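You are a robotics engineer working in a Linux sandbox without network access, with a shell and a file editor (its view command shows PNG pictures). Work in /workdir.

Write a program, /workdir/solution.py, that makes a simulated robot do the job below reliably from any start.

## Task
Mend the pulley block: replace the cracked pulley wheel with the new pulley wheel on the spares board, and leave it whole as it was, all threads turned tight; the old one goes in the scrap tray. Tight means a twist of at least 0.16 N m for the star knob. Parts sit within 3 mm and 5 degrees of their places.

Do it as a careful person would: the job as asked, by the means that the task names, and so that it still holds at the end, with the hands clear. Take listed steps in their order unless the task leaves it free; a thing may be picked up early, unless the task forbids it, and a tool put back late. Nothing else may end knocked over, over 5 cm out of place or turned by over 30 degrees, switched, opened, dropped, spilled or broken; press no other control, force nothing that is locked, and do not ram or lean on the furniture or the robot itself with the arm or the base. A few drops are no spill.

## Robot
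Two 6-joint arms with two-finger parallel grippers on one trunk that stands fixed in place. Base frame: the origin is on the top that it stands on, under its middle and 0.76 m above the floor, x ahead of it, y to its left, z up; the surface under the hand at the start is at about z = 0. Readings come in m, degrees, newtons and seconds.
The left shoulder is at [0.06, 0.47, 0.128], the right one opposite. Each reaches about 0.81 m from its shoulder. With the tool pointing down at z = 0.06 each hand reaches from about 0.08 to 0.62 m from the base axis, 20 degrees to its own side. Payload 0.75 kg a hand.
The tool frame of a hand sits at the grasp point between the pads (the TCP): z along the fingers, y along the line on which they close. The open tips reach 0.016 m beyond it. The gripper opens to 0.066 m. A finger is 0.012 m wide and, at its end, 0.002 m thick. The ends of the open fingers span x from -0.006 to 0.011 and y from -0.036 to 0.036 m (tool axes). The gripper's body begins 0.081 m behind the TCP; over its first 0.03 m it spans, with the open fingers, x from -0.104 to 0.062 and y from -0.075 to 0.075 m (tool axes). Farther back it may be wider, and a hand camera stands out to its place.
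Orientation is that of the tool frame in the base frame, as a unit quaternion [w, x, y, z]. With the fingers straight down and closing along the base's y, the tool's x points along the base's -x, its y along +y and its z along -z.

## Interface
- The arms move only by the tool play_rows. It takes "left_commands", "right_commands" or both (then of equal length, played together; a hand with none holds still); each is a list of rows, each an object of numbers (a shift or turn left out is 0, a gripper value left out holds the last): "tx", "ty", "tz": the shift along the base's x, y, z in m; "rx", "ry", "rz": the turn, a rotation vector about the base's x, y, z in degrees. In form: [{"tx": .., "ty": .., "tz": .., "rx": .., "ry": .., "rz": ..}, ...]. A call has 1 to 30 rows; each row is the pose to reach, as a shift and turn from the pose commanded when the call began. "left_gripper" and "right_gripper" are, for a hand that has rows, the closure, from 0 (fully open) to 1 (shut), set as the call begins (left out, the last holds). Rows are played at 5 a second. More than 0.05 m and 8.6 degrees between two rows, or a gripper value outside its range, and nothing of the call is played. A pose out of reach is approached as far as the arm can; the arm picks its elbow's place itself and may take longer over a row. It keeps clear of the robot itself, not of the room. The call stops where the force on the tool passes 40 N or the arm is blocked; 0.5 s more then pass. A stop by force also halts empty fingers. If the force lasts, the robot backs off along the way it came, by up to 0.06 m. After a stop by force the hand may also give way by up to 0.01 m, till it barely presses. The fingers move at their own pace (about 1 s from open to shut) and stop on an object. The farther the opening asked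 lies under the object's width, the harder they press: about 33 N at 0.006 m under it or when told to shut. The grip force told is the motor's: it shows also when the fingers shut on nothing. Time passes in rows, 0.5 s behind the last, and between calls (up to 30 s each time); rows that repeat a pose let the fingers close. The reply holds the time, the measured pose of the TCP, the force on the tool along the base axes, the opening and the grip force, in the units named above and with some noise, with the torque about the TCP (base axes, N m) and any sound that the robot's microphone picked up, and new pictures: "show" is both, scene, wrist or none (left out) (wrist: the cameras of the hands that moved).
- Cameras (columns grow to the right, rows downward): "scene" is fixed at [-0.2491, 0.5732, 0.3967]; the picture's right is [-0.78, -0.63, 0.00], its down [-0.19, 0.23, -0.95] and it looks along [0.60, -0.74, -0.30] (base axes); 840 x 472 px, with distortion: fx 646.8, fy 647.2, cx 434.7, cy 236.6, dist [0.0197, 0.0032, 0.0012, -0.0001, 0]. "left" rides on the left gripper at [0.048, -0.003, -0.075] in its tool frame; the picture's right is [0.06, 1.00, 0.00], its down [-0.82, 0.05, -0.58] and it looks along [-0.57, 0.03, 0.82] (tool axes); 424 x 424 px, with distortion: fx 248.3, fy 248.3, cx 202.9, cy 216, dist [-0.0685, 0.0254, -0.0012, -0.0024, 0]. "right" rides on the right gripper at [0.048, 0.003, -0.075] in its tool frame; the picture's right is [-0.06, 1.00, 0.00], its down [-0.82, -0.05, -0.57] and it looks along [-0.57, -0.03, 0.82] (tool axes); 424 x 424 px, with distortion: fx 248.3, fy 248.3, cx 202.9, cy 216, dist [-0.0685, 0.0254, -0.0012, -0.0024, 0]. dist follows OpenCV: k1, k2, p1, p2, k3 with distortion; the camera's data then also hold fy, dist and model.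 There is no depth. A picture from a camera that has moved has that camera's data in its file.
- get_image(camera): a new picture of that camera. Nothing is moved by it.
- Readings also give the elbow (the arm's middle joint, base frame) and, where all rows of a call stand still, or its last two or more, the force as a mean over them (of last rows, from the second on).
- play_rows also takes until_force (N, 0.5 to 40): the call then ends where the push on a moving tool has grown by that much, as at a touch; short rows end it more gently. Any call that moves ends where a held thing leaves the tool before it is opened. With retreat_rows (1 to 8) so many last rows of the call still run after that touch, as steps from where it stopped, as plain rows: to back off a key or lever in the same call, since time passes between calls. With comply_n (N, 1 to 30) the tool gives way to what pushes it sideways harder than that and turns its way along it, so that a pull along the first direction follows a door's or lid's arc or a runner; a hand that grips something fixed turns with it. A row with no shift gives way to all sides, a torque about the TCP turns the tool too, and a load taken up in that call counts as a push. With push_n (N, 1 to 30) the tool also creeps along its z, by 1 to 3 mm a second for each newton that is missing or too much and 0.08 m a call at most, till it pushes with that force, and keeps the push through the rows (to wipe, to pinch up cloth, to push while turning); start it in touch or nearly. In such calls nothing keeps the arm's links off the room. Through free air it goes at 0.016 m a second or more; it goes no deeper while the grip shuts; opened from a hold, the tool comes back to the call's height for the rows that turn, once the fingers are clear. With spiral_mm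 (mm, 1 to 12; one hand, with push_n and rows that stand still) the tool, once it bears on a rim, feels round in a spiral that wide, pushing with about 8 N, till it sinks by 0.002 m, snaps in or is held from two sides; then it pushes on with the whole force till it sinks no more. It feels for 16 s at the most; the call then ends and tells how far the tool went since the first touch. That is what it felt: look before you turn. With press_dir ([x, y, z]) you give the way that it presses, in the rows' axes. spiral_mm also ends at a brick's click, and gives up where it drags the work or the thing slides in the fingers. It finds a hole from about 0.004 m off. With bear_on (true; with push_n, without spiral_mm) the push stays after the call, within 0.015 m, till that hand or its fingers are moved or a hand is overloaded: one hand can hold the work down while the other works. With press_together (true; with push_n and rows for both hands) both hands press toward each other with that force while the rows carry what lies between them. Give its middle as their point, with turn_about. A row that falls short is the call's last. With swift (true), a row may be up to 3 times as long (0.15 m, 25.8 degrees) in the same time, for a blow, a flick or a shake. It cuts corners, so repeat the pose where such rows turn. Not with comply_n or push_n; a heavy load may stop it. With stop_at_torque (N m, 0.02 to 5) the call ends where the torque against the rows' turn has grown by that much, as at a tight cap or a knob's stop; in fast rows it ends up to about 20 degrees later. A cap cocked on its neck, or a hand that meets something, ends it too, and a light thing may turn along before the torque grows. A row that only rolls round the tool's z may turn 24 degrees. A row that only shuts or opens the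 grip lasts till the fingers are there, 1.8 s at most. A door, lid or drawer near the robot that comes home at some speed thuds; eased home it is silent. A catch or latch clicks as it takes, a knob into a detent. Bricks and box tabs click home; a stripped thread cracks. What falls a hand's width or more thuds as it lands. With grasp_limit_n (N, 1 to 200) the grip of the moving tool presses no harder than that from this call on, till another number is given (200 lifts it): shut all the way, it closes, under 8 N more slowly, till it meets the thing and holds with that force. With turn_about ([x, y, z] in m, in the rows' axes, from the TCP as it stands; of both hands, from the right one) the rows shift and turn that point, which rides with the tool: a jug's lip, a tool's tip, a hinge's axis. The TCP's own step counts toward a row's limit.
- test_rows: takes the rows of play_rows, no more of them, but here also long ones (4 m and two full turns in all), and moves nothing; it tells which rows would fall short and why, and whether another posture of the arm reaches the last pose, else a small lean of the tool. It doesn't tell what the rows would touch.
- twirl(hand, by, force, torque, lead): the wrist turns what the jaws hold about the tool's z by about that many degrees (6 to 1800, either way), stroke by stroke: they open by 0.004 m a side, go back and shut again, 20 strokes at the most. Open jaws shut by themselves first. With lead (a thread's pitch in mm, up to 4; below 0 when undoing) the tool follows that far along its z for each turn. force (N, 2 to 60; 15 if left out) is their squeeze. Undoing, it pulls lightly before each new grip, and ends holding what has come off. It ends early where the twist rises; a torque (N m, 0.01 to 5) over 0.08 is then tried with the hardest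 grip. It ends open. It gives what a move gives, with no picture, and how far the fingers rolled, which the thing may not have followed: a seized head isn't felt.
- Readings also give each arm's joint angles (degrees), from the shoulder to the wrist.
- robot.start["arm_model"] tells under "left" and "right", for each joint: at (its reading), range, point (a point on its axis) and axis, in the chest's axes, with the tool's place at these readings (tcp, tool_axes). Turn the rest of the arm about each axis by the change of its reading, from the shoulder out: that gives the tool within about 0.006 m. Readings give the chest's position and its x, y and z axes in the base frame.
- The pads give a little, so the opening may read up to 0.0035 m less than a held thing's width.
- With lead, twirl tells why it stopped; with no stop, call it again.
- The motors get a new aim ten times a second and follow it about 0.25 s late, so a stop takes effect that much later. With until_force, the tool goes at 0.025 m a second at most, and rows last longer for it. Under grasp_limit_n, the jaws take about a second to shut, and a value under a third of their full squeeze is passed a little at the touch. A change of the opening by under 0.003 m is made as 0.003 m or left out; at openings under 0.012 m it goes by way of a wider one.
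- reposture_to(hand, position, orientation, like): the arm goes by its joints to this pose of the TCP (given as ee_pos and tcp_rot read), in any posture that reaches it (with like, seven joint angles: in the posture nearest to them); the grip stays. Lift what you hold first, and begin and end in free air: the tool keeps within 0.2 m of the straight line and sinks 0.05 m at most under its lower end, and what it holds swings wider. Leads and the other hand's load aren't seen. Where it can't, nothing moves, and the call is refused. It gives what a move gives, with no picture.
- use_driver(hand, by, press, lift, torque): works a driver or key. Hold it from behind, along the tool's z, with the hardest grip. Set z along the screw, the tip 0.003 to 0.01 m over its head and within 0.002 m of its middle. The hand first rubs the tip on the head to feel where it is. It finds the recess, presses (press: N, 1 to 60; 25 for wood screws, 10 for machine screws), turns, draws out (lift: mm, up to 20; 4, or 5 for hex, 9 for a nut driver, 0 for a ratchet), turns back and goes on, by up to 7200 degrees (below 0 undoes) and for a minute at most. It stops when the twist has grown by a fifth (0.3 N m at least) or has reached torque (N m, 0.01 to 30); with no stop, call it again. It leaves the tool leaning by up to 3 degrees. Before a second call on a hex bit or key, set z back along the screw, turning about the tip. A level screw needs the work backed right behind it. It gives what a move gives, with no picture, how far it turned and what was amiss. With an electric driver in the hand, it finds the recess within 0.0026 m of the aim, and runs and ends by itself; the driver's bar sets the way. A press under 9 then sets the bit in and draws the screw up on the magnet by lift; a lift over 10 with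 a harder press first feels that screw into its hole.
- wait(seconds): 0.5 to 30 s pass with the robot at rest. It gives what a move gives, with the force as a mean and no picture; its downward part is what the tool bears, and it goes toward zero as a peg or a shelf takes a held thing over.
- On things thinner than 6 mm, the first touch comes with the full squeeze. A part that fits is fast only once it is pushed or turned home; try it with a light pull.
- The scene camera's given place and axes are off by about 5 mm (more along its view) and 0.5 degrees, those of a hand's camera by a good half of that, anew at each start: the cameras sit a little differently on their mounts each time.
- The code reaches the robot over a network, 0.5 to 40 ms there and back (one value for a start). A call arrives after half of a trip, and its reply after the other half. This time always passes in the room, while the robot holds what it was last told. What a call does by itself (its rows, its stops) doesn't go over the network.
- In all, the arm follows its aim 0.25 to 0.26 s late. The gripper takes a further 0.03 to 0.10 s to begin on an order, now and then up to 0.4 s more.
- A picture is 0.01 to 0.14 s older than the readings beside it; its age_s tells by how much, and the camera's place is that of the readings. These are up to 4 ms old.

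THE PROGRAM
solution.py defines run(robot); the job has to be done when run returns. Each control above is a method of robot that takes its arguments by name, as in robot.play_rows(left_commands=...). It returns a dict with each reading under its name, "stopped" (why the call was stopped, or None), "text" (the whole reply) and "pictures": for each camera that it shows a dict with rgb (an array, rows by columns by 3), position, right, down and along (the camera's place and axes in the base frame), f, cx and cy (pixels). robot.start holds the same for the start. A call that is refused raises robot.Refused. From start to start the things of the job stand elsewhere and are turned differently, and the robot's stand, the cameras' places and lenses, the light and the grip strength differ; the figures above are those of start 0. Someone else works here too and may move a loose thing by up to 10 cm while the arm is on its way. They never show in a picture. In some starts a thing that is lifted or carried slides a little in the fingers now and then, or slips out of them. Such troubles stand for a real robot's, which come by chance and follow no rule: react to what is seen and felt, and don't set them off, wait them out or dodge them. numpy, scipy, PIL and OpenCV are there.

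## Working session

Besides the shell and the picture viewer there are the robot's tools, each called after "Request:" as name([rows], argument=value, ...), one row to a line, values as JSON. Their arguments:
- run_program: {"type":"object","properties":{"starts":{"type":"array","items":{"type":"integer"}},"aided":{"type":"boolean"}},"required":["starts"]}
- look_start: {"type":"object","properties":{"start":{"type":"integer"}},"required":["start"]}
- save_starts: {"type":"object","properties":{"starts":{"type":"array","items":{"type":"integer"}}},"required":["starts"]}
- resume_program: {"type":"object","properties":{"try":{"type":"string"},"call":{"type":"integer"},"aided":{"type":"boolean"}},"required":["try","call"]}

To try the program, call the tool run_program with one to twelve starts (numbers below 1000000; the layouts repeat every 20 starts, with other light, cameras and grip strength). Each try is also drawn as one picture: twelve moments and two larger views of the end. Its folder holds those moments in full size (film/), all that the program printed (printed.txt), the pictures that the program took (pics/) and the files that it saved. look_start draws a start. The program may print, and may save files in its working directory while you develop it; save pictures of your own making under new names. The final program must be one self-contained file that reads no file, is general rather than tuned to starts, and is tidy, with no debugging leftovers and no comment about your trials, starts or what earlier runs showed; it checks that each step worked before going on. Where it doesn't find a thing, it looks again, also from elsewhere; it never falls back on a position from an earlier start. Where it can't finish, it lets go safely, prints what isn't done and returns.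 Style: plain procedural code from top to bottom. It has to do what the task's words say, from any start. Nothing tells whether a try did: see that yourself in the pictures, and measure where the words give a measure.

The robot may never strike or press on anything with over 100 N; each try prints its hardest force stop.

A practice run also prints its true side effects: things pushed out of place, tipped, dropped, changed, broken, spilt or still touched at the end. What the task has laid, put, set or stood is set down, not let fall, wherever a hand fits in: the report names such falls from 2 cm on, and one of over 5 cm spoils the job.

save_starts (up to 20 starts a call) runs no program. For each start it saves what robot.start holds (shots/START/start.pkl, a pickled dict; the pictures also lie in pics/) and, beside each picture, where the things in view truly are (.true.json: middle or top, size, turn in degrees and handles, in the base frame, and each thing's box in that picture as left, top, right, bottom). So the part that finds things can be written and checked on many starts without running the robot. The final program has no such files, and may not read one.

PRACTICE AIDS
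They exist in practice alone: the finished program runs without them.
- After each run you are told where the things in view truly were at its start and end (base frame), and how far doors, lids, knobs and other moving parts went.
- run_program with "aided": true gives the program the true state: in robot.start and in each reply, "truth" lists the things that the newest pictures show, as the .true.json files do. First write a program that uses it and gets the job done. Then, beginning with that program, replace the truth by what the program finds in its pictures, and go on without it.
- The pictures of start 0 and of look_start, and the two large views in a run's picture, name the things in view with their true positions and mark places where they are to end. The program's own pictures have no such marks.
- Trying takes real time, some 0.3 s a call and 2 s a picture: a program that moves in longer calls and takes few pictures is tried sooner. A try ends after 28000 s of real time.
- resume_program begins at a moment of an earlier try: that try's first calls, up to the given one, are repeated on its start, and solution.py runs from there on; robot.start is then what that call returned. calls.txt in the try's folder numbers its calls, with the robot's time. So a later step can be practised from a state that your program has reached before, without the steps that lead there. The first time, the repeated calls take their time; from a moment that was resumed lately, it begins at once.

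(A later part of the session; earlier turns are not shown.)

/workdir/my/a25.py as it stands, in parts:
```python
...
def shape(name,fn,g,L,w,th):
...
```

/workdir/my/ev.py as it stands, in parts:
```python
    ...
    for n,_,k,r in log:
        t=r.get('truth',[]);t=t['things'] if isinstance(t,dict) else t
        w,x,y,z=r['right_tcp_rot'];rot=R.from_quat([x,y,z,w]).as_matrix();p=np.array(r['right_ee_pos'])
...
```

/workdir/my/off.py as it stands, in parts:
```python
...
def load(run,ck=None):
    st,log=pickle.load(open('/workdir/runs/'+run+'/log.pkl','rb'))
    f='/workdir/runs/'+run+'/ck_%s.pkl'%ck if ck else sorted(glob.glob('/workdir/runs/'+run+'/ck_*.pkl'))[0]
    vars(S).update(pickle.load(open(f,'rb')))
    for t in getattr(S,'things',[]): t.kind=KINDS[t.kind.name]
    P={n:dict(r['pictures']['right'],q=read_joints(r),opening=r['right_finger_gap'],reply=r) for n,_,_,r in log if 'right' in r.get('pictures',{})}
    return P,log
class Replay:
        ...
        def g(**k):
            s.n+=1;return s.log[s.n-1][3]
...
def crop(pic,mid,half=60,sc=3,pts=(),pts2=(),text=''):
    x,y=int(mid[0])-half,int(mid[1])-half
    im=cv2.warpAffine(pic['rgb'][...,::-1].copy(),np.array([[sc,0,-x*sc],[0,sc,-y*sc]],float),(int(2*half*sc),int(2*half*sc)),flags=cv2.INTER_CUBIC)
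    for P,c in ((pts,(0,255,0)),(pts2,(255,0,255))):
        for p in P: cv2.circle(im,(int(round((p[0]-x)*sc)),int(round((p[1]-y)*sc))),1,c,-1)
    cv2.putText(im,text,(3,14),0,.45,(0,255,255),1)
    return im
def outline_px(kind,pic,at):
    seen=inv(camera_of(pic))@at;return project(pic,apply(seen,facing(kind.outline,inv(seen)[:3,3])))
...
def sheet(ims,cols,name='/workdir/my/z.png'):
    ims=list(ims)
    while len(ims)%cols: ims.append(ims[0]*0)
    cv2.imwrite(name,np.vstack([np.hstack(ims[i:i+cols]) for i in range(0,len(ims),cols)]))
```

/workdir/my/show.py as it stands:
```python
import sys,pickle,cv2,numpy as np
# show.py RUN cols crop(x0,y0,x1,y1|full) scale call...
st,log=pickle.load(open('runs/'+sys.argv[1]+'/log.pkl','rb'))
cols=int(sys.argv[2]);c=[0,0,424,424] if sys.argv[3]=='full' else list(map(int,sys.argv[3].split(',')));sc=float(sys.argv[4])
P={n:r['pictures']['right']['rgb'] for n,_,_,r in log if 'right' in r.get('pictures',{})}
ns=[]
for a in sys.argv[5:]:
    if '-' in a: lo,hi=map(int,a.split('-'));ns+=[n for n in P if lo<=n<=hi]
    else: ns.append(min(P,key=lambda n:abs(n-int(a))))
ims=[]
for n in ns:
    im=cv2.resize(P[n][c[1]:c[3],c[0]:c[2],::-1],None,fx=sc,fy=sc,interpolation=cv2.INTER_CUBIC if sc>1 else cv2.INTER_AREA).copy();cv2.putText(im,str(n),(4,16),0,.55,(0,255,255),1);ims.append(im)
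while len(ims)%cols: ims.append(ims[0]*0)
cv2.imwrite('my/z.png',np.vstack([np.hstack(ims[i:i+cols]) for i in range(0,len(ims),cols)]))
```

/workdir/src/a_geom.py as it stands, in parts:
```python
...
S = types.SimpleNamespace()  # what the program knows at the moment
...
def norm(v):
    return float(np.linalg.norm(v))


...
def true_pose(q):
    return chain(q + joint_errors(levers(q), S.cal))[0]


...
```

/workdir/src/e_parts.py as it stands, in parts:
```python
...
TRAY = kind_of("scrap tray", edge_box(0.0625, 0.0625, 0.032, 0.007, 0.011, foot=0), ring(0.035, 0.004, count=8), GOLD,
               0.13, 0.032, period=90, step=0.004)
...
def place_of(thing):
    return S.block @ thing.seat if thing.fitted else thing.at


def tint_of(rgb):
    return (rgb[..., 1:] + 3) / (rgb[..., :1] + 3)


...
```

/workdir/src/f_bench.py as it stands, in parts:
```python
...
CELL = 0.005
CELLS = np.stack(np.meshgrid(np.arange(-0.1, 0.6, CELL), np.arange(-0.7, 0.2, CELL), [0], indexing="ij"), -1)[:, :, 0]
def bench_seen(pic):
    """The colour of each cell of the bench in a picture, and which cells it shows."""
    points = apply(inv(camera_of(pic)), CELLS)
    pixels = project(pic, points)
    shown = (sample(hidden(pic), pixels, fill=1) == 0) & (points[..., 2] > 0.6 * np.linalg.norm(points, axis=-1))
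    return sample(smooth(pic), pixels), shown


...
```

```bash
cd /workdir && python3 - <<'E'
import pickle
st,log=pickle.load(open('runs/014_start6/log.pkl','rb'))
t=log[330][3]['truth'];print(type(t))
for x in (t['things'] if isinstance(t,dict) else t): print(x)
if isinstance(t,dict): print({k:v for k,v in t.items() if k!='things'})
E
sed -i "s/t=t\['things'\] if isinstance(t,dict) else t$/t=t['things'] if isinstance(t,dict) else t;t=[x for x in t if 'centre' in x]/" my/ev.py; python3 my/ev.py 014_start0 014_start1 014_start3 014_start4 014_start5 014_start6 2>&1 | cut -c1-200 | head -70
```

```text
<class 'list'>
{'name': 'pulley bracket', 'centre': [0.27, -0.115, 0.038], 'size': [0.23, 0.09, 0.076], 'yaw': -93.0, 'tilt': 0, 'foot_top_z': [0.0, 0.076]}
{'name': 'pulley wheel', 'centre': [0.273, -0.065, 0.031], 'size': [0.056, 0.056, 0.02], 'yaw': -93.0, 'tilt': 0, 'foot_top_z': [0.021, 0.041]}
{'name': 'nylon washer', 'centre': [0.115, -0.121, 0.004], 'size': [0.023, 0.023, 0.008], 'yaw': -93.0, 'tilt': 0, 'foot_top_z': [0.0, 0.008]}
{'name': 'brass spacer', 'centre': [0.268, -0.165, 0.017], 'size': [0.019, 0.019, 0.009], 'yaw': -93.0, 'tilt': 0, 'foot_top_z': [0.012, 0.021]}
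{'name': 'pulley wheel', 'centre': [0.2, -0.332, 0.034], 'size': [0.056, 0.056, 0.02], 'yaw': 161.0, 'tilt': 16, 'foot_top_z': [0.016, 0.052]}
{'name': 'nylon washer', 'centre': [0.176, -0.012, 0.004], 'size': [0.023, 0.023, 0.008], 'yaw': -95.0, 'tilt': 0, 'foot_top_z': [0.0, 0.008]}
{'name': 'cover plate', 'centre': [0.387, -0.337, 0.004], 'size': [0.16, 0.034, 0.008], 'yaw': -93.0, 'tilt': 0, 'foot_top_z': [0.0, 0.008]}
{'name': 'star knob', 'centre': [0.17, -0.074, 0.013], 'size': [0.039, 0.036, 0.025], 'yaw': -4.0, 'tilt': 0, 'foot_top_z': [0.0, 0.025]}
{'name': 'star knob', 'centre': [0.169, -0.142, 0.013], 'size': [0.039, 0.036, 0.025], 'yaw': -3.0, 'tilt': 0, 'foot_top_z': [0.0, 0.025]}
{'name': 'cracked pulley wheel', 'centre': [0.191, 0.144, 0.014], 'size': [0.056, 0.056, 0.02], 'yaw': -102.0, 'tilt': 0, 'foot_top_z': [0.004, 0.024]}
{'name': 'scrap', 'top': [0.195, 0.154, 0.004], 'size': [0.124, 0.124], 'yaw': -83.0}
{'name': 'spares board', 'centre': [0.268, -0.385, 0.011], 'size': [0.12, 0.12, 0.022], 'yaw': -85.0, 'tilt': 0, 'foot_top_z': [0.0, 0.022]}
{'name': 'tee shirt', 'centre': [0.486, 0.36, 0.022], 'corners': [[0.301, 0.275, 0.009], [0.741, 0.246, 0.003], [0.746, 0.445, 0.013], [0.241, 0.395, 0.002]], 'top_z': 0.077, 'own_corners': [[0.741, 0.246, 0.003], [0.741, 0.408, 0.009], [0.396, 0.455, 0.035], [0.385, 0.253, 0.046]], 'lies_open': 0.34, 'neck': [0.265, 0.364, 0.008]}
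{'name': 'shorts', 'centre': [0.489, 0.559, 0.01], 'corners': [[0.279, 0.405, 0.002], [0.742, 0.488, 0.014], [0.689, 0.689, 0.013], [0.247, 0.69, 0.004]], 'top_z': 0.04, 'own_corners': [[0.227, 0.656, 0.002], [0.277, 0.425, 0.002], [0.742, 0.488, 0.014], [0.687, 0.686, 0.002]], 'lies_open': 0.49, 'neck': [0.722, 0.569, 0.006]}
{'name': 'sports vest', 'centre': [0.47, 0.657, 0.037], 'corners': [[0.658, 0.555, 0.043], [0.699, 0.65, 0.013], [0.265, 0.716, 0.004], [0.283, 0.58, 0.031]], 'top_z': 0.09, 'own_corners': [[0.264, 0.697, 0.002], [0.693, 0.634, 0.009], [0.564, 0.665, 0.041], [0.338, 0.698, 0.04]], 'lies_open': 0.3, 'neck': [0.446, 0.671, 0.072]}
{'name': 'scrap tray', 'centre': [0.195, 0.154, 0.016], 'size': [0.13, 0.13, 0.032], 'yaw': -83.0, 'tilt': 0, 'foot_top_z': [0.0, 0.032]}
== 014_start0
105 slide star knob [2.2 5.2 6.4] -> [ 5.3 -5.7  5.9] tilt 0 z 0.121
184 slide star knob [0.2 5.9 6. ] -> [ 4.1 -2.5  6.1] tilt 1 z 0.124
287 slide cracked pulley wheel [ 5.6  1.  12.3] -> [ 5.7 -3.4 12.6] tilt 0 z 0.120
307 slide pulley wheel [ 6.6 -2.7  8.4] -> [ 7.7 -5.7  8.3] tilt 1 z 0.067
385 slide cover plate [ 7.6 -5.1 15.8] -> [ 8.6 -1.4 15.6] tilt 0 z 0.240
387 slide cover plate [ 8.6 -1.2 15.7] -> [ 2.2 -7.3 20.1] tilt 0 z 0.222
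389 stopped in row 9 (right hand): the held thing left the tool; the commanded pose is now the
389 moved cover plate [0.118, -0.083, 0.202] -121.0 -> [0.165, -0.073, 0.011] -81.0 27 hand [199.8 -61.9 135.2]
== 014_start1
101 slide star knob [-0.   8.4  6.5] -> [  3.8 -10.    5.8] tilt 1 z 0.124
178 slide star knob [0.1 8.3 6.7] -> [ 3.5 -9.2  6. ] tilt 0 z 0.124
199 moved brass spacer [0.246, -0.111, 0.046] -111.0 -> [0.21, -0.205, 0.046] -111.0 0 hand [  98.  -177.2   70.2]
219 slide nylon washer [ 7.4 -7.9 14.1] -> [ 7.  -4.8 14.3] tilt 0 z 0.071
240 slide cover plate [ 6.9 -8.  15.5] -> [  5.6 -12.1  14.6] tilt 0 z 0.070
262 slide brass spacer [ 6.9 -8.6 14.3] -> [ 6.5 -5.4 14.7] tilt 0 z 0.069
271 moved brass spacer [0.316, -0.213, 0.054] -111.0 -> [0.316, -0.213, 0.005] -111.0 0 hand [ 203.2 -197.7  162.1]
303 slide cracked pulley wheel [ 6.8 -8.6  8.7] -> [ 9.7 -5.5  9.3] tilt 0 z 0.251
304 moved brass spacer [0.246, -0.111, 0.046] -111.0 -> [0.21, -0.205, 0.017] -111.0 0 hand [ 298.8 -163.7  250.8]
305 slide cracked pulley wheel [ 9.5 -5.5  9.4] -> [ 6.8 -8.5  8.4] tilt 10 z 0.200
309 slide cracked pulley wheel [ 7.3 -8.3  8.3] -> [10.7 -9.8  9.1] tilt 1 z 0.254
311 slide cracked pulley wheel [10.5 -8.9  9.1] -> [ 9.6 -2.7  9.6] tilt 0 z 0.249
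313 slide cracked pulley wheel [ 8.6 -3.4  9.7] -> [11.5 -7.7  9.3] tilt 1 z 0.254
315 slide cracked pulley wheel [10.5 -8.   9.3] -> [ 5.5 -0.1  9.5] tilt 1 z 0.247
317 slide cracked pulley wheel [5.1 0.3 9.6] -> [0.  0.2 8.9] tilt 0 z 0.249
== 014_start3
103 slide star knob [-2.1  2.2  4.3] -> [3.  0.5 4.6] tilt 0 z 0.072
179 slide star knob [-1.4  2.7  4.8] -> [2.4 0.6 4.7] tilt 1 z 0.088
275 moved brass spacer [0.18, -0.246, 0.058] -58.0 -> [0.18, -0.247, 0.005] -58.0 0 hand [ 204.6 -125.9  156.3]
288 slide cracked pulley wheel [5.2 0.2 8.2] -> [ 4.8 -3.5  9.5] tilt 0 z 0.119
386 slide cover plate [ 3.5  2.2 14.6] -> [ 5.4 -0.7 14.8] tilt 0 z 0.220
481 slide star knob [2.4 1.2 5.5] -> [-1.1  2.6  5.9] tilt 0 z 0.107
577 slide star knob [1.4 0.9 5.4] -> [-2.1  1.7  5.9] tilt 1 z 0.109
== 014_start4
101 slide star knob [-3.9  0.1  5.9] -> [0.4 4.  5.3] tilt 0 z 0.106
175 slide star knob [-2.4  0.3  4. ] -> [1.9 2.6 3.6] tilt 0 z 0.125
177 moved brass spacer [0.374, -0.233, 0.046] -104.0 -> [0.396, -0.136, 0.046] -104.0 0 hand [ 287.8 -120.5   69.9]
199 slide nylon washer [ 3.1  3.  14.5] -> [ 6.1  3.  14.1] tilt 1 z 0.069
268 moved brass spacer [0.264, -0.247, 0.057] -104.0 -> [0.264, -0.246, 0.005] -103.0 0 hand [ 376.5 -233.9  157.3]
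280 slide cracked pulley wheel [3.6 1.3 7. ] -> [ 7.1 -0.7  7.4] tilt 1 z 0.118
289 moved brass spacer [0.396, -0.136, 0.046] -104.0 -> [0.373, -0.233, 0.017] -103.0 0 hand [ 380.5 -454.2  140.8]
293 moved brass spacer [0.373, -0.233, 0.017] -103.0 -> [0.264, -0.246, 0.005] -103.0 0 hand [ 377.8 -451.4   68.5]
375 slide cover plate [ 6.7  2.4 14.9] -> [ 3.4  2.9 15.6] tilt 0 z 0.160
381 slide cover plate [ 2.6  2.1 16.1] -> [ 7.   2.7 14.8] tilt 0 z 0.218
459 slide star knob [0.2 3.2 4.6] -> [-3.   0.1  4.2] tilt 0 z 0.112
545 slide star knob [-0.8  3.4  6.1] -> [-3.7 -1.2  5.3] tilt 1 z 0.107
== 014_start5
109 slide star knob [ 1.5 -2.5  5.7] -> [-4.7 -0.5  6.4] tilt 0 z 0.119
186 slide star knob [ 1.7 -3.6  8. ] -> [-4.8  0.   8.8] tilt 1 z 0.125
248 slide cover plate [-0.8 -0.4 14.4] -> [-4.   0.9 15. ] tilt 0 z 0.071
284 moved brass spacer [0.185, -0.057, 0.055] -105.0 -> [0.186, -0.057, 0.005] -105.0 0 hand [ 294.4 -223.3  110.6]
295 slide cracked pulley wheel [-0.6 -1.1  9.9] -> [-1.8  3.2 10.9] tilt 1 z 0.119
304 moved brass spacer [0.32, -0.126, 0.046] -105.0 -> [0.295, -0.223, 0.017] -104.0 0 hand [ 377.7 -464.3  138.1]
317 slide pulley wheel [ 3.2 -2.2  7.6] -> [ 0.2 -2.7  8.5] tilt 1 z 0.069
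394 slide cover plate [-3.8  1.4 15. ] -> [-0.7 -2.1 13.9] tilt 0 z 0.159
400 slide cover plate [ 0.8 -2.6 14.2] -> [-2.4  2.5 14.1] tilt 0 z 0.220
450 slide nylon washer [-1.4  1.2 14.5] -> [ 0.8 -1.8 14.2] tilt 0 z 0.159
478 slide star knob [-3.  -1.   6.4] -> [ 2.8 -2.   6.6] tilt 1 z 0.119
576 slide star knob [-3.1 -1.6  5.2] -> [ 2.6 -1.5  5.6] tilt 0 z 0.107
== 014_start6
112 slide star knob [-2.3 -5.5  5.1] -> [-4.6  6.3  5.4] tilt 0 z 0.120
203 slide star knob [-2.8 -5.8  4.9] -> [-5.4  6.4  5. ] tilt 0 z 0.125
205 moved brass spacer [0.268, -0.164, 0.046] -94.0 -> [0.273, -0.065, 0.046] -93.0 0 hand [173.8 -76.6  70.2]
257 moved brass spacer [0.273, -0.065, 0.046] -93.0 -> [0.268, -0.165, 0.046] -93.0 0 hand [ 274.3 -115.3  110.5]
265 slide cover plate [-1.2  4.7 13.9] -> [-0.1  1.7 14.1] tilt 0 z 0.070
297 moved brass spacer [0.075, -0.148, 0.056] -94.0 -> [0.075, -0.147, 0.005] -93.0 0 hand [ 273.2 -167.   155.1]
319 moved brass spacer [0.273, -0.065, 0.046] -93.0 -> [0.268, -0.165, 0.017] -93.0 0 hand [ 208.1 -332.6  140. ]
323 moved brass spacer [0.268, -0.165, 0.017] -93.0 -> [0.075, -0.147, 0.005] -93.0 0 hand [ 207.9 -333.2   64.9]
337 slide pulley wheel [-3.2  6.2  9.6] -> [-2.4 -0.2 11.4] tilt 0 z 0.110
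339 moved table box left latch [0.287, -0.527, 0.119] None -> [0.292, -0.545, 0.119] None None hand [ 278.5 -499.5   73.1]
```

```bash
cd /workdir && grep -v '^ *$' runs/014_start1/printed.txt | awk '$1>=276 && $1<=292' | cut -c1-200; python3 my/show.py 014_start1 4 full 0.75 282-290; cp my/z.png my/z1.png;  grep -v '^ *$' runs/014_start6/printed.txt | grep -v 'stops so far' | awk '$1>=400' | grep -E 'track|put_on|sight' | cut -c1-200; python3 my/show.py 014_start6 4 full 0.75 446-453; python3 -c "
import cv2,numpy as np
a=cv2.imread('/workdir/my/z1.png');b=cv2.imread('/workdir/my/z.png');cv2.imwrite('/workdir/my/z.png',np.vstack([a[:318],b[:318]]))"
```

```text
   278 settle(<[ 206.2 -203.2   63.3] y-111 t180.0>) -> None hand [-47.3  -0.2  62.7] h0 z[-0.1  0. ] q7 -6 gap 65.5 F[2.0, 1.0, 6.0] M[-0.21, 0.22, 0.04]
   279 creep(0.0403, 0.002) -> -2.098e-05 hand [-45.7   0.2  40.3] h0 z[ 0.1 -0.1] q7 -5 gap 65.5 F[1.2, 1.0, 4.8] M[-0.26, 0.13, -0.06]
   280 grip(0) -> None hand [-45.9   0.2  39.9] h0 z[ 0.1 -0.1] q7 -5 gap 55.2 F[-0.8, -0.6, 6.7] M[-0.05, 0.0, 0.01]
   282 creep(0.1069) -> 0.001059 hand [-47.3   0.6 105.8] h0 z[-0.1 -0.1] q7 -6 gap 55.2 F[-0.8, 1.7, -7.8] M[0.23, -0.2, -0.01]
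 282 > scrap(cracked wheel, scrap tray)
   284 find(cracked wheel, pic, <[255.4  46.7 100.8] y70 t0.8>, 0.008, 6) -> <[255.2  46.6 100.3] y70 t0.8> 79 0.94 true-est [ 4.8  2.3 -0.3] yaw -110.0 tilt 1
  284 check_hold(cracked wheel) -> pic <[ 4.3  0.2 19.4] y180 t179.9>
  284 find(scrap tray, pic, <[261.1  66.9   0.1] y-10 t0.2>, 0.02) -> None 24 0.53
  284 > locate(scrap tray)
   286 find(scrap tray, pic, <[261.1  66.9   0.1] y-10 t0.2>, 0.02, 12) -> None 11 0.29
   286 > search(scrap tray, [0.26 0.07 0.  ])
    288 find(scrap tray, pic, <[261.1  66.9   0. ] y0 t0.0>, 0.2, 180, 0.0064, 0.4) -> None 11 0.26
    288 find(scrap tray, pic, <[261.1  66.9  10. ] y0 t0.0>, 0.2, 180, 0.0064, 0.4) -> None 7 0.18
    290 find(scrap tray, pic, <[261.1  66.9   0. ] y0 t0.0>, 0.2, 180, 0.0064, 0.4) -> None 9 0.20
    290 find(scrap tray, pic, <[261.1  66.9  10. ] y0 t0.0>, 0.2, 180, 0.0064, 0.4) -> None 9 0.23
    292 find(scrap tray, pic, <[300. 120.   0.] y0 t0.0>, 0.2, 180, 0.0064, 0.4) -> <[261.6  69.9  -0.1] y-10 t0.0> 44 0.81 true-est [ 3.4 -0.9  0.1] yaw -100.0 tilt 0
 400 > sight_block()
  402 track_block(pic, 8) -> True <[ 270.3 -110.2    0. ] y88 t0.0> true ([0.27, -0.115, 0.038], -93.0, 0)
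   404 track_block(pic, 1) -> True <[ 270.3 -110.6    0. ] y88 t0.0> true ([0.27, -0.115, 0.038], -93.0, 0)
413 > put_on(cover plate)
 428 > sight_block()
  430 track_block(pic, 8) -> False <[ 270.3 -110.6    0. ] y88 t0.0> true ([0.27, -0.115, 0.038], -93.0, 0)
  432 track_block(pic, 8) -> False <[ 270.3 -110.6    0. ] y88 t0.0> true ([0.27, -0.115, 0.038], -93.0, 0)
  434 track_block(pic, 8) -> False <[ 270.3 -110.6    0. ] y88 t0.0> true ([0.27, -0.115, 0.038], -93.0, 0)
  436 track_block(pic, 8) -> True <[ 270.7 -110.1    0. ] y88 t0.0> true ([0.27, -0.115, 0.038], -93.0, 0)
   438 track_block(pic, 1) -> True <[ 270.4 -110.     0. ] y88 t0.0> true ([0.27, -0.115, 0.038], -93.0, 0)
  445 > sight_block()
   447 track_block(pic, 8) -> False <[ 270.4 -110.     0. ] y88 t0.0> true ([0.27, -0.115, 0.038], -93.0, 0)
   449 track_block(pic, 8) -> False <[ 270.4 -110.     0. ] y88 t0.0> true ([0.27, -0.115, 0.038], -93.0, 0)
   451 track_block(pic, 8) -> False <[ 270.4 -110.     0. ] y88 t0.0> true ([0.27, -0.115, 0.038], -93.0, 0)
   453 track_block(pic, 8) -> False <[ 270.4 -110.     0. ] y88 t0.0> true ([0.27, -0.115, 0.038], -93.0, 0)
    insist(put_on, part)
  File "solution.py", line 1374, in put_on
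    sight_block()
  File "solution.py", line 916, in sight_block
    raise Trouble("the pulley block was lost from sight")
<run_path>.Trouble: the pulley block was lost from sight
Trouble('the pulley block was lost from sight')
```

View /workdir/my/z.png

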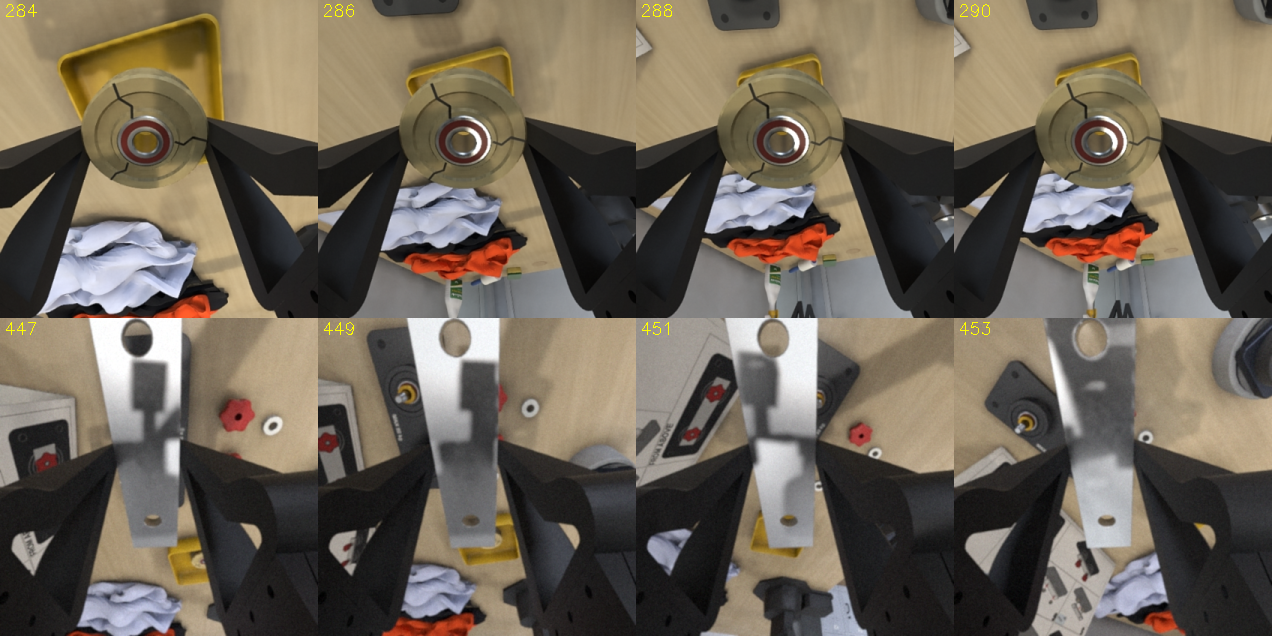

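```bash
cd /workdir && grep -v '^ *$' runs/014_start6/printed.txt | grep -v 'stops so far' | awk '$1>=426 && $1<=445' | cut -c1-200; for s in 3 4 5; do echo == $s; grep -v '^ *$' runs/014_start$s/printed.txt | sed -n '/> fit_on(cover plate)/,/> put_on/p' | cut -c1-200; done; python3 - <<'E'
import pickle
st,log=pickle.load(open('runs/014_start6/log.pkl','rb'))
for n,name,k,r in log[436:446]:
    print(n,len(k.get('right_commands',[])),r['right_ee_pos'],r['right_ft_force'],[ (x['centre'],x['yaw'],x['tilt']) for x in r['truth'] if x['name'] in('cover plate','pulley bracket')])
E
```

```text
   426 grip(0) -> None hand [-212.4 -130.    20.3] h-0 z[ 0.1 -0.3] q7 -65 gap 33.3 F[2.8, -0.5, 7.7] M[-0.01, 0.08, -0.01]
   427 creep(0.0363) -> 0.002835 hand [-212.5 -128.7   33.5] h-0 z[-0.5  0.6] q7 -65 gap 33.3 F[0.5, -0.6, -7.7] M[0.06, -0.23, 0.07]
  428 find(cover plate, pic, <[ 390.2 -331.3   13.5] y88 t0.8>, 0.008, 6) -> <[ 390.1 -331.5   13.8] y87 t0.8> 71 0.83 true-est [-3.1 -5.5  0.2] yaw -93.0 tilt 1
 428 check_hold(cover plate) -> pic <[ 3.3  0.1 20. ] y-180 t179.4>
 428 > sight_block()
  430 track_block(pic, 8) -> False <[ 270.3 -110.6    0. ] y88 t0.0> true ([0.27, -0.115, 0.038], -93.0, 0)
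  432 track_block(pic, 8) -> False <[ 270.3 -110.6    0. ] y88 t0.0> true ([0.27, -0.115, 0.038], -93.0, 0)
  434 track_block(pic, 8) -> False <[ 270.3 -110.6    0. ] y88 t0.0> true ([0.27, -0.115, 0.038], -93.0, 0)
  436 track_block(pic, 8) -> True <[ 270.7 -110.1    0. ] y88 t0.0> true ([0.27, -0.115, 0.038], -93.0, 0)
 436 > fit_on(cover plate)
  436 > line_up(cover plate, 0, [0 0])
    438 find(cover plate, pic, <[ 270.1 -110.    87.5] y88 t0.2>, 0.008, 6) -> <[ 270.2 -110.    87.5] y88 t0.2> 71 0.83 true-est [-0.2 -4.  -0.5] yaw -93.0 tilt 1
   438 check_hold(cover plate) -> pic <[ 3.3  0.  20. ] y180 t179.4>
   438 track_block(pic, 1) -> True <[ 270.4 -110.     0. ] y88 t0.0> true ([0.27, -0.115, 0.038], -93.0, 0)
  440 settle(<[ 270.5 -106.5  100. ] y-93 t179.4>) -> None hand [ 3.4  0.2 99.4] h-0 z[-0.2 -0.3] q7 -28 gap 33.3 F[1.6, 0.6, 3.7] M[-0.19, 0.17, 0.02]
  441 creep(0.08999) -> -0.0002207 hand [ 4.4  1.  89.8] h-0 z[-0.8 -0.6] q7 -27 gap 33.3 F[1.4, 2.5, 3.7] M[-0.19, 0.13, 0.01]
  442 creep(0.07599) -> 0.008527 hand [ 4.7  0.8 84.5] h-0 z[-0.4 -0.8] q7 -27 gap 33.3 F[1.1, 2.4, 20.3] M[-0.35, 0.28, -0.08]
  445 creep(0.104) -> 0.004204 hand [ 3.9  1.2 99.8] h-0 z[-0.8 -0.2] q7 -28 gap 33.3 F[-1.9, -0.4, -7.9] M[0.24, -0.14, -0.02]
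  445 > sight_block()
== 3
 387 > fit_on(cover plate)
  387 > line_up(cover plate, 0, [0 0])
    389 find(cover plate, pic, <[173.3 -86.6  87.5] y122 t0.2>, 0.008, 6) -> <[173.4 -86.7  87.5] y122 t0.2> 75 0.85 true-est [ 6.6 -1.3  0.5] yaw -59.0 tilt 1
   389 check_hold(cover plate) -> pic <[ 2.6  0.2 19.3] y-180 t179.4>
   389 track_block(pic, 1) -> True <[172.8 -85.4   0. ] y122 t0.0> true ([0.179, -0.087, 0.038], -58.0, 0)
  392 settle(<[171.5 -82.9  99.2] y-58 t179.4>) -> None hand [ 3.  -0.3 99. ] h-0 z[-0.7  0.3] q7 -47 gap 33.3 F[1.2, 0.6, 3.2] M[-0.17, 0.12, -0.05]
  393 creep(0.08924) -> 0.000203 hand [ 3.1 -0.2 89.4] h0 z[-0.7  0.3] q7 -47 gap 33.3 F[1.5, 0.9, 3.1] M[-0.28, 0.12, -0.01]
  394 creep(0.07524) -> 0.0008196 hand [ 2.8  0.4 76.1] h0 z[-0.7  0.3] q7 -46 gap 33.3 F[1.4, 2.2, 4.7] M[-0.25, 0.18, 0.0]
  395 creep(0.06804) -> 0.001322 hand [ 3.3  0.2 69.4] h-0 z[-0.7  0.2] q7 -46 gap 33.3 F[0.4, 0.9, 6.4] M[-0.17, 0.25, 0.0]
  396 grip(0.0423) -> None hand [ 3.6 -0.2 69.2] h-0 z[-0.5  0. ] q7 -46 gap 42.3 F[1.1, 5.0, 1.6] M[-0.24, 0.15, -0.02]
  397 creep(0.08116, 0.004) -> 0.001698 hand [ 3.6  0.7 79.5] h0 z[-0.9  0.4] q7 -46 gap 42.3 F[1.5, 0.5, -5.9] M[0.22, 0.05, -0.04]
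397 > put_on(washer)
== 4
 382 > fit_on(cover plate)
  382 > line_up(cover plate, 0, [0 0])
    384 find(cover plate, pic, <[ 380.  -175.9   87.5] y77 t0.1>, 0.008, 6) -> <[ 380.  -175.9   87.4] y77 t0.1> 68 0.86 true-est [ 5.  -9.1  0.6] yaw -104.0 tilt 0
   384 check_hold(cover plate) -> pic <[ 3.4 -0.1 21. ] y-180 t179.4>
   384 track_block(pic, 1) -> True <[ 379.7 -175.7    0. ] y78 t0.0> true ([0.385, -0.185, 0.038], -103.0, 0)
  388 settle(<[ 380.4 -172.2  101. ] y-102 t179.4>) -> None hand [  3.9   0.7 101.1] h-0 z[-0.4 -0.1] q7 -32 gap 33.2 F[1.6, 1.0, 4.0] M[-0.18, 0.22, -0.01]
  389 creep(0.09095) -> -0.001063 hand [ 3.9  0.4 89.9] h0 z[-0.8 -0. ] q7 -32 gap 33.2 F[0.6, 0.9, 1.8] M[0.0, 0.08, 0.02]
  390 creep(0.07695) -> 0.0005156 hand [ 4.5 -0.1 77.5] h-0 z[-0.6 -0.2] q7 -31 gap 33.2 F[1.6, 2.5, 3.5] M[-0.26, 0.14, 0.0]
  391 creep(0.06975) -> 0.0008035 hand [ 4.3  0.  70.6] h-0 z[-0.7 -0.2] q7 -31 gap 33.2 F[2.1, 0.8, 5.5] M[-0.13, 0.21, 0.02]
  392 grip(0.0422) -> None hand [ 4.3  0.4 70.2] h-0 z[-0.6 -0.1] q7 -31 gap 42.2 F[1.2, 0.8, 3.6] M[-0.16, 0.11, -0.03]
  393 creep(0.08218, 0.004) -> 0.001519 hand [ 5.1 -0.2 80.7] h-0 z[-0.8 -0.2] q7 -31 gap 42.2 F[-0.7, -1.6, -6.5] M[0.22, -0.2, 0.0]
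393 > put_on(washer)
== 5
 401 > fit_on(cover plate)
  401 > line_up(cover plate, 0, [0 0])
    403 find(cover plate, pic, <[ 316.6 -178.7   88.2] y75 t0.2>, 0.008, 6) -> <[ 316.7 -178.7   88.2] y75 t0.3> 67 0.84 true-est [-7.7  5.7 -0.2] yaw -105.0 tilt 0
   403 check_hold(cover plate) -> pic <[ 2.2 -0.1 17.7] y180 t179.5>
   403 track_block(pic, 1) -> True <[ 315.5 -179.1    0. ] y75 t0.0> true ([0.308, -0.174, 0.038], -104.0, 0)
  409 settle(<[ 316.  -176.8   97.6] y-105 t179.5>) -> None hand [ 2.8  0.9 96.5] h0 z[-0.6 -0. ] q7 -28 gap 33.2 F[1.8, 1.5, 3.3] M[-0.18, 0.22, 0.03]
  410 creep(0.08763) -> 0.0004329 hand [ 3.5  0.8 88.1] h-0 z[-0.4 -0.1] q7 -28 gap 33.2 F[1.1, 1.6, 4.2] M[-0.2, 0.22, -0.04]
  411 creep(0.07363) -> 0.001602 hand [ 2.7  0.7 75.2] h0 z[-0.4 -0.2] q7 -28 gap 33.2 F[0.0, 0.4, 3.2] M[-0.04, 0.12, -0.01]
  412 creep(0.06643) -> 0.001371 hand [ 3.   0.4 67.8] h-0 z[-0.4 -0.2] q7 -28 gap 33.2 F[1.1, 0.9, 6.6] M[-0.11, 0.14, 0.05]
  413 grip(0.0422) -> None hand [ 2.9  0.1 67.8] h-0 z[-0.5 -0.3] q7 -28 gap 42.2 F[0.5, -1.4, -0.9] M[0.08, 0.01, -0.02]
  414 creep(0.07982, 0.004) -> 0.001278 hand [ 3.   0.2 78.5] h-0 z[-0.7 -0.2] q7 -28 gap 42.2 F[0.1, -0.9, -7.1] M[0.26, -0.19, -0.02]
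414 > put_on(washer)
437 16 [0.2745, -0.1147, 0.1069] [-0.1, 2.7, 3.7] [([0.27, -0.115, 0.038], -93.0, 0), ([0.27, -0.114, 0.091], -93.0, 1)]
438 1 [0.2745, -0.1148, 0.1066] [0.4, 3.0, 3.8] [([0.27, -0.115, 0.038], -93.0, 0), ([0.27, -0.114, 0.091], -93.0, 1)]
439 5 [0.2739, -0.1158, 0.101] [1.2, 2.2, 3.8] [([0.27, -0.115, 0.038], -93.0, 0), ([0.27, -0.115, 0.085], -93.0, 0)]
440 8 [0.2745, -0.1149, 0.0984] [1.6, 0.6, 3.7] [([0.27, -0.115, 0.038], -93.0, 0), ([0.27, -0.114, 0.083], -93.0, 0)]
441 8 [0.2738, -0.1138, 0.0889] [1.4, 2.5, 3.7] [([0.27, -0.115, 0.038], -93.0, 0), ([0.27, -0.113, 0.073], -93.0, 1)]
442 11 [0.2739, -0.1135, 0.0836] [1.1, 2.4, 20.3] [([0.27, -0.115, 0.038], -93.0, 0), ([0.27, -0.113, 0.069], -93.0, 1)]
443 8 [0.274, -0.1136, 0.0835] [-5.5, -10.1, 12.2] [([0.27, -0.115, 0.038], -93.0, 0), ([0.27, -0.113, 0.069], -93.0, 1)]
444 8 [0.2741, -0.1136, 0.0835] [-7.0, -14.3, 10.3] [([0.27, -0.115, 0.038], -93.0, 0), ([0.27, -0.113, 0.069], -93.0, 1)]
445 20 [0.2736, -0.1143, 0.0989] [-1.9, -0.4, -7.9] [([0.27, -0.115, 0.038], -93.0, 0), ([0.269, -0.113, 0.084], -93.0, 1)]
446 11 [0.2718, -0.1692, 0.1589] [5.9, 9.6, -1.1] [([0.27, -0.115, 0.038], -93.0, 0), ([0.267, -0.168, 0.144], -93.0, 1)]
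```

```bash
cd /workdir && cat > my/b1.py <<'E'
exec(open('/workdir/my/off.py').read())
ims=[]
for run in ('014_start1','014_start0','014_start4'):
    P,log=load(run,sorted(glob.glob('/workdir/runs/%s/ck_*.pkl'%run),key=lambda f:int(f.split('_')[-1][:-4]))[0].split('_')[-1][:-4])
    tray=S.things[-1]
    ns=[n for n in P if norm(true_pose(P[n]['q'])[:2,3]-tray.at[:2,3])<.05 and n>33]
    print(run,ns,tray.at[:3,3])
    for n in ns[:3]:
        pic=P[n];px=outline_px(TRAY,pic,tray.at);ims.append(cv2.resize(crop(pic,[212,130],130,2,px,text=str(n)),(420,420)))
sheet(ims,3)
E
python3 my/b1.py
```

```text
014_start1 [284, 292] [0.26 0.07 0.  ]
014_start0 [288] [ 0.29  0.17 -0.  ]
014_start4 [281] [0.26 0.11 0.  ]
```

View /workdir/my/z.png

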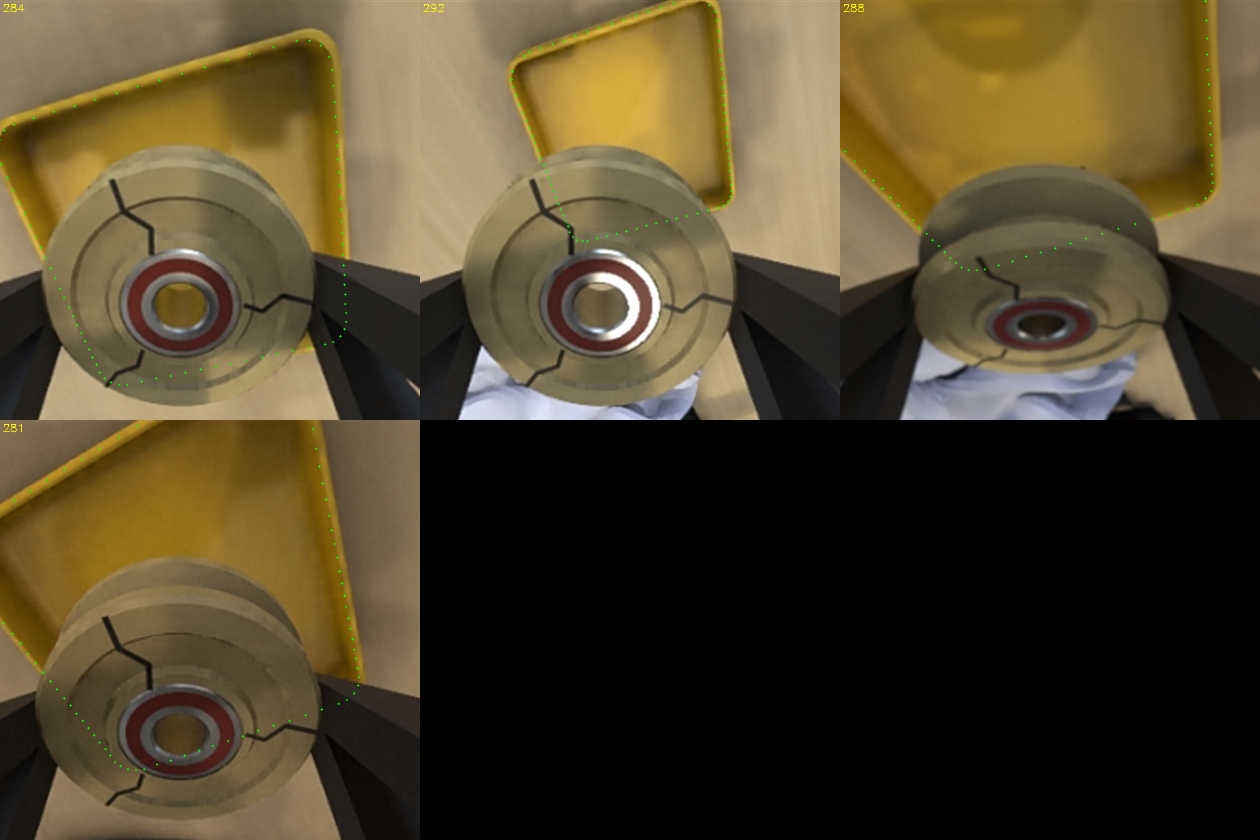

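```bash
cd /workdir && cat > my/b2.py <<'E'
exec(open('/workdir/my/off.py').read())
ims=[]
for run in sys.argv[1:]:
    cks=sorted(int(f.split('_')[-1][:-4]) for f in glob.glob('/workdir/runs/%s/ck_*.pkl'%run))
    P,log=load(run,str(cks[min(6,len(cks)-1)]))
    acc=np.zeros(CELLS.shape[:2]+(3,));cnt=np.zeros(CELLS.shape[:2])
    for n in P:
        if n<cks[0]:
            rgb,sh=bench_seen(P[n]);acc+=rgb*sh[...,None];cnt+=sh
    im=(acc/np.maximum(cnt,1)[...,None])[...,::-1].astype('u1').copy()
    im[S.room<=0]//=2;im[S.room<=0,0]+=80
    im=cv2.resize(im,None,fx=2.3,fy=2.3)
    for t in S.things:
        p=(place_of(t)[:2,3]-CELLS[0,0,:2])/CELL*2.3;cv2.circle(im,(int(p[1]),int(p[0])),int(t.kind.width/2/CELL*2.3),(0,255,0),1)
    im=im[::-1,::-1].copy();cv2.putText(im,run,(3,14),0,.45,(0,255,255),1);ims.append(im)
sheet(ims,3)
E
python3 my/b2.py 014_start0 014_start1 014_start3 014_start4 014_start5 014_start6
```

```text
(no output)
```

View /workdir/my/z.png

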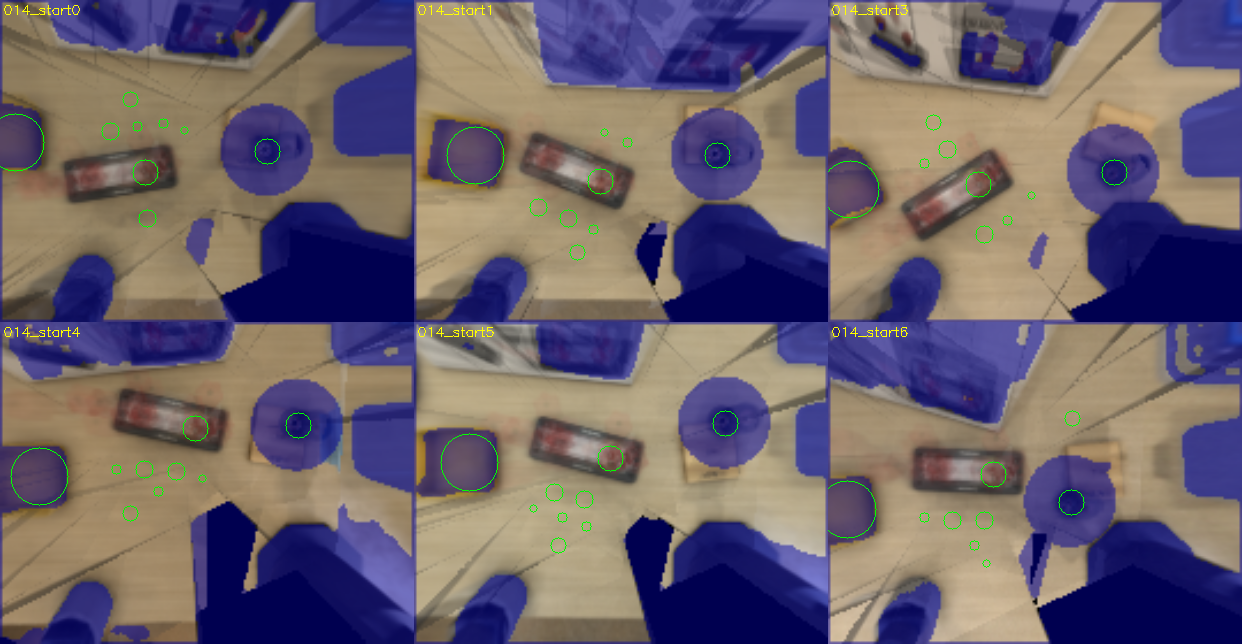

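```bash
cd /workdir && cat > my/b3.py <<'E'
import json,glob,numpy as np
np.set_printoptions(precision=3,suppress=True,linewidth=200)
for s in range(20):
    T={}
    for f in glob.glob('shots/%d/pics/*.true.json'%s):
        t=json.load(open(f));t=t['things'] if isinstance(t,dict) else t
        for x in t:
            if 'centre' in x: T.setdefault(x['name'],[]).append(x)
    b=T['pulley bracket'][0];g=lambda n:np.array(T[n][0]['centre'][:2]) if n in T else np.array([np.nan]*2)
    w=min(T['pulley wheel'],key=lambda x:x['centre'][1]);lf=T.get('pulley block leaflet',[{}])[0]
    print(s,'block',g('pulley bracket'),b['yaw'],'board-block',g('spares board')-g('pulley bracket'),'wheel-board',w['centre'][:2]-g('spares board'),w['tilt'],'tray-block',g('scrap tray')-g('pulley bracket'),'leaf',lf.get('centre'),lf.get('yaw'))
print(lf)
E
python3 my/b3.py; cat > my/b4.py <<'E'
exec(open('/workdir/my/off.py').read())
ims=[]
for run in sys.argv[1:]:
    cks=sorted(int(f.split('_')[-1][:-4]) for f in glob.glob('/workdir/runs/%s/ck_*.pkl'%run))
    P,log=load(run,str(cks[0]))
    L=[]
    for n in P:
        if 10<n<cks[0]:
            rgb,sh=bench_seen(P[n]);l=np.log(tint_of(rgb)/tint_of(S.bench));l[~sh]=np.nan;L.append(l)
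    import warnings;warnings.simplefilter('ignore')
    m=np.nan_to_num(np.nanmedian(L,axis=0),nan=-9)
    im=np.stack([np.clip(128+m[...,1]*500,0,255),np.clip(128+m[...,0]*1200,0,255),np.clip(128-m[...,1]*500,0,255)],-1).astype('u1')
    im=cv2.resize(im,None,fx=2.3,fy=2.3)[::-1,::-1].copy();cv2.putText(im,run,(3,14),0,.45,(0,255,255),1);ims.append(im)
    for nm,p in (('leaf',(0.53,-0.1)),('near',(0.1,-0.15))):
        sel=np.linalg.norm(CELLS[...,:2]-p,axis=-1)<.04;print(run,nm,np.percentile(m[sel][:,1],[5,25,50,75,95]))
sheet(ims,3)
E
python3 my/b4.py 014_start0 014_start1 014_start3 014_start4 014_start5 014_start6
```

```text
0 block [ 0.221 -0.063] -81.0 board-block [ 0.076 -0.28 ] wheel-board [-0.022 -0.036] 0 tray-block [0.07  0.232] leaf [0.564, -0.145, 0.133] -96.0
1 block [ 0.23  -0.156] -111.0 board-block [ 0.079 -0.286] wheel-board [-0.041 -0.015] 0 tray-block [nan nan] leaf [0.501, -0.301, 0.133] -92.0
2 block [ 0.19 -0.08] -93.0 board-block [ 0.129 -0.312] wheel-board [-0.02  0.06] 18 tray-block [0.01  0.212] leaf [0.506, -0.012, 0.133] -110.0
3 block [ 0.181 -0.086] -59.0 board-block [ 0.12  -0.343] wheel-board [-0.074  0.006] 13 tray-block [0.015 0.238] leaf [0.509, -0.087, 0.133] -97.0
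4 block [ 0.388 -0.184] -103.0 board-block [-0.037 -0.231] wheel-board [ 0.024 -0.041] 0 tray-block [-0.113  0.292] leaf [0.59, -0.085, 0.133] -85.0
5 block [ 0.311 -0.174] -104.0 board-block [ 0.001 -0.263] wheel-board [ 0.064 -0.033] 0 tray-block [-0.027  0.257] leaf [0.565, -0.066, 0.133] -94.0
6 block [ 0.273 -0.113] -94.0 board-block [-0.005 -0.272] wheel-board [-0.066  0.053] 16 tray-block [-0.077  0.267] leaf [0.508, -0.008, 0.133] -107.0
7 block [ 0.253 -0.234] -109.0 board-block [ 0.043 -0.202] wheel-board [-0.007 -0.071] 14 tray-block [nan nan] leaf None None
8 block [ 0.216 -0.08 ] -134.0 board-block [ 0.037 -0.298] wheel-board [-0.032 -0.024] 0 tray-block [0.016 0.229] leaf [0.513, -0.175, 0.133] -102.0
9 block [ 0.258 -0.071] -37.0 board-block [ 0.038 -0.321] wheel-board [ 0.038 -0.024] 0 tray-block [0.064 0.199] leaf [0.569, -0.009, 0.133] -98.0
10 block [ 0.313 -0.142] -85.0 board-block [-0.006 -0.24 ] wheel-board [-0.004 -0.052] 0 tray-block [nan nan] leaf [0.571, -0.239, 0.133] -100.0
11 block [ 0.286 -0.15 ] -131.0 board-block [nan nan] wheel-board [nan nan] 18 tray-block [nan nan] leaf None None
12 block [ 0.214 -0.17 ] -61.0 board-block [ 0.045 -0.316] wheel-board [-0.026  0.029] 0 tray-block [nan nan] leaf None None
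13 block [ 0.236 -0.102] -140.0 board-block [ 0.018 -0.245] wheel-board [-0.009 -0.035] 0 tray-block [0.031 0.239] leaf [0.522, -0.103, 0.133] -83.0
14 block [ 0.312 -0.175] -114.0 board-block [nan nan] wheel-board [nan nan] 15 tray-block [nan nan] leaf None None
15 block [ 0.306 -0.097] -114.0 board-block [-0.008 -0.246] wheel-board [ 0.014 -0.032] 0 tray-block [-0.066  0.24 ] leaf [0.544, -0.112, 0.133] -98.0
16 block [ 0.297 -0.123] -69.0 board-block [-0.031 -0.242] wheel-board [ 0.047 -0.032] 0 tray-block [-0.023  0.232] leaf [0.513, -0.143, 0.133] -95.0
17 block [ 0.328 -0.144] -88.0 board-block [-0.045 -0.235] wheel-board [-0.008 -0.052] 0 tray-block [-0.096  0.233] leaf [0.543, -0.173, 0.133] -99.0
18 block [ 0.259 -0.304] -118.0 board-block [-0.006 -0.243] wheel-board [ 0.058 -0.049] 0 tray-block [nan nan] leaf [0.525, -0.298, 0.133] -99.0
19 block [ 0.212 -0.085] -65.0 board-block [ 0.042 -0.324] wheel-board [-0.036  0.041] 0 tray-block [-0.011  0.234] leaf [0.481, -0.068, 0.133] -80.0
{'name': 'pulley block leaflet', 'centre': [0.481, -0.068, 0.133], 'size': [0.42, 0.193, 0.265], 'yaw': -80.0, 'tilt': 0, 'foot_top_z': [0.0, 0.265], 'box': [175, 71, 391, 351]}
014_start0 leaf [0.23 0.24 0.24 0.25 0.29]
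014_start0 near [-0.01  0.    0.01  0.01  0.02]
014_start1 leaf [0.27 0.28 0.28 0.28 0.28]
014_start1 near [-0.01  0.    0.01  0.02  0.03]
014_start3 leaf [0.2  0.21 0.22 0.24 0.26]
014_start3 near [-0.01 -0.    0.    0.01  0.01]
014_start4 leaf [0.19 0.26 0.28 0.3  0.31]
014_start4 near [-0.    0.    0.01  0.02  0.02]
014_start5 leaf [-0.2   0.23  0.25  0.28  0.3 ]
014_start5 near [-0.    0.    0.01  0.02  0.02]
014_start6 leaf [0.25 0.25 0.26 0.27 0.27]
014_start6 near [0.   0.01 0.01 0.02 0.03]
```

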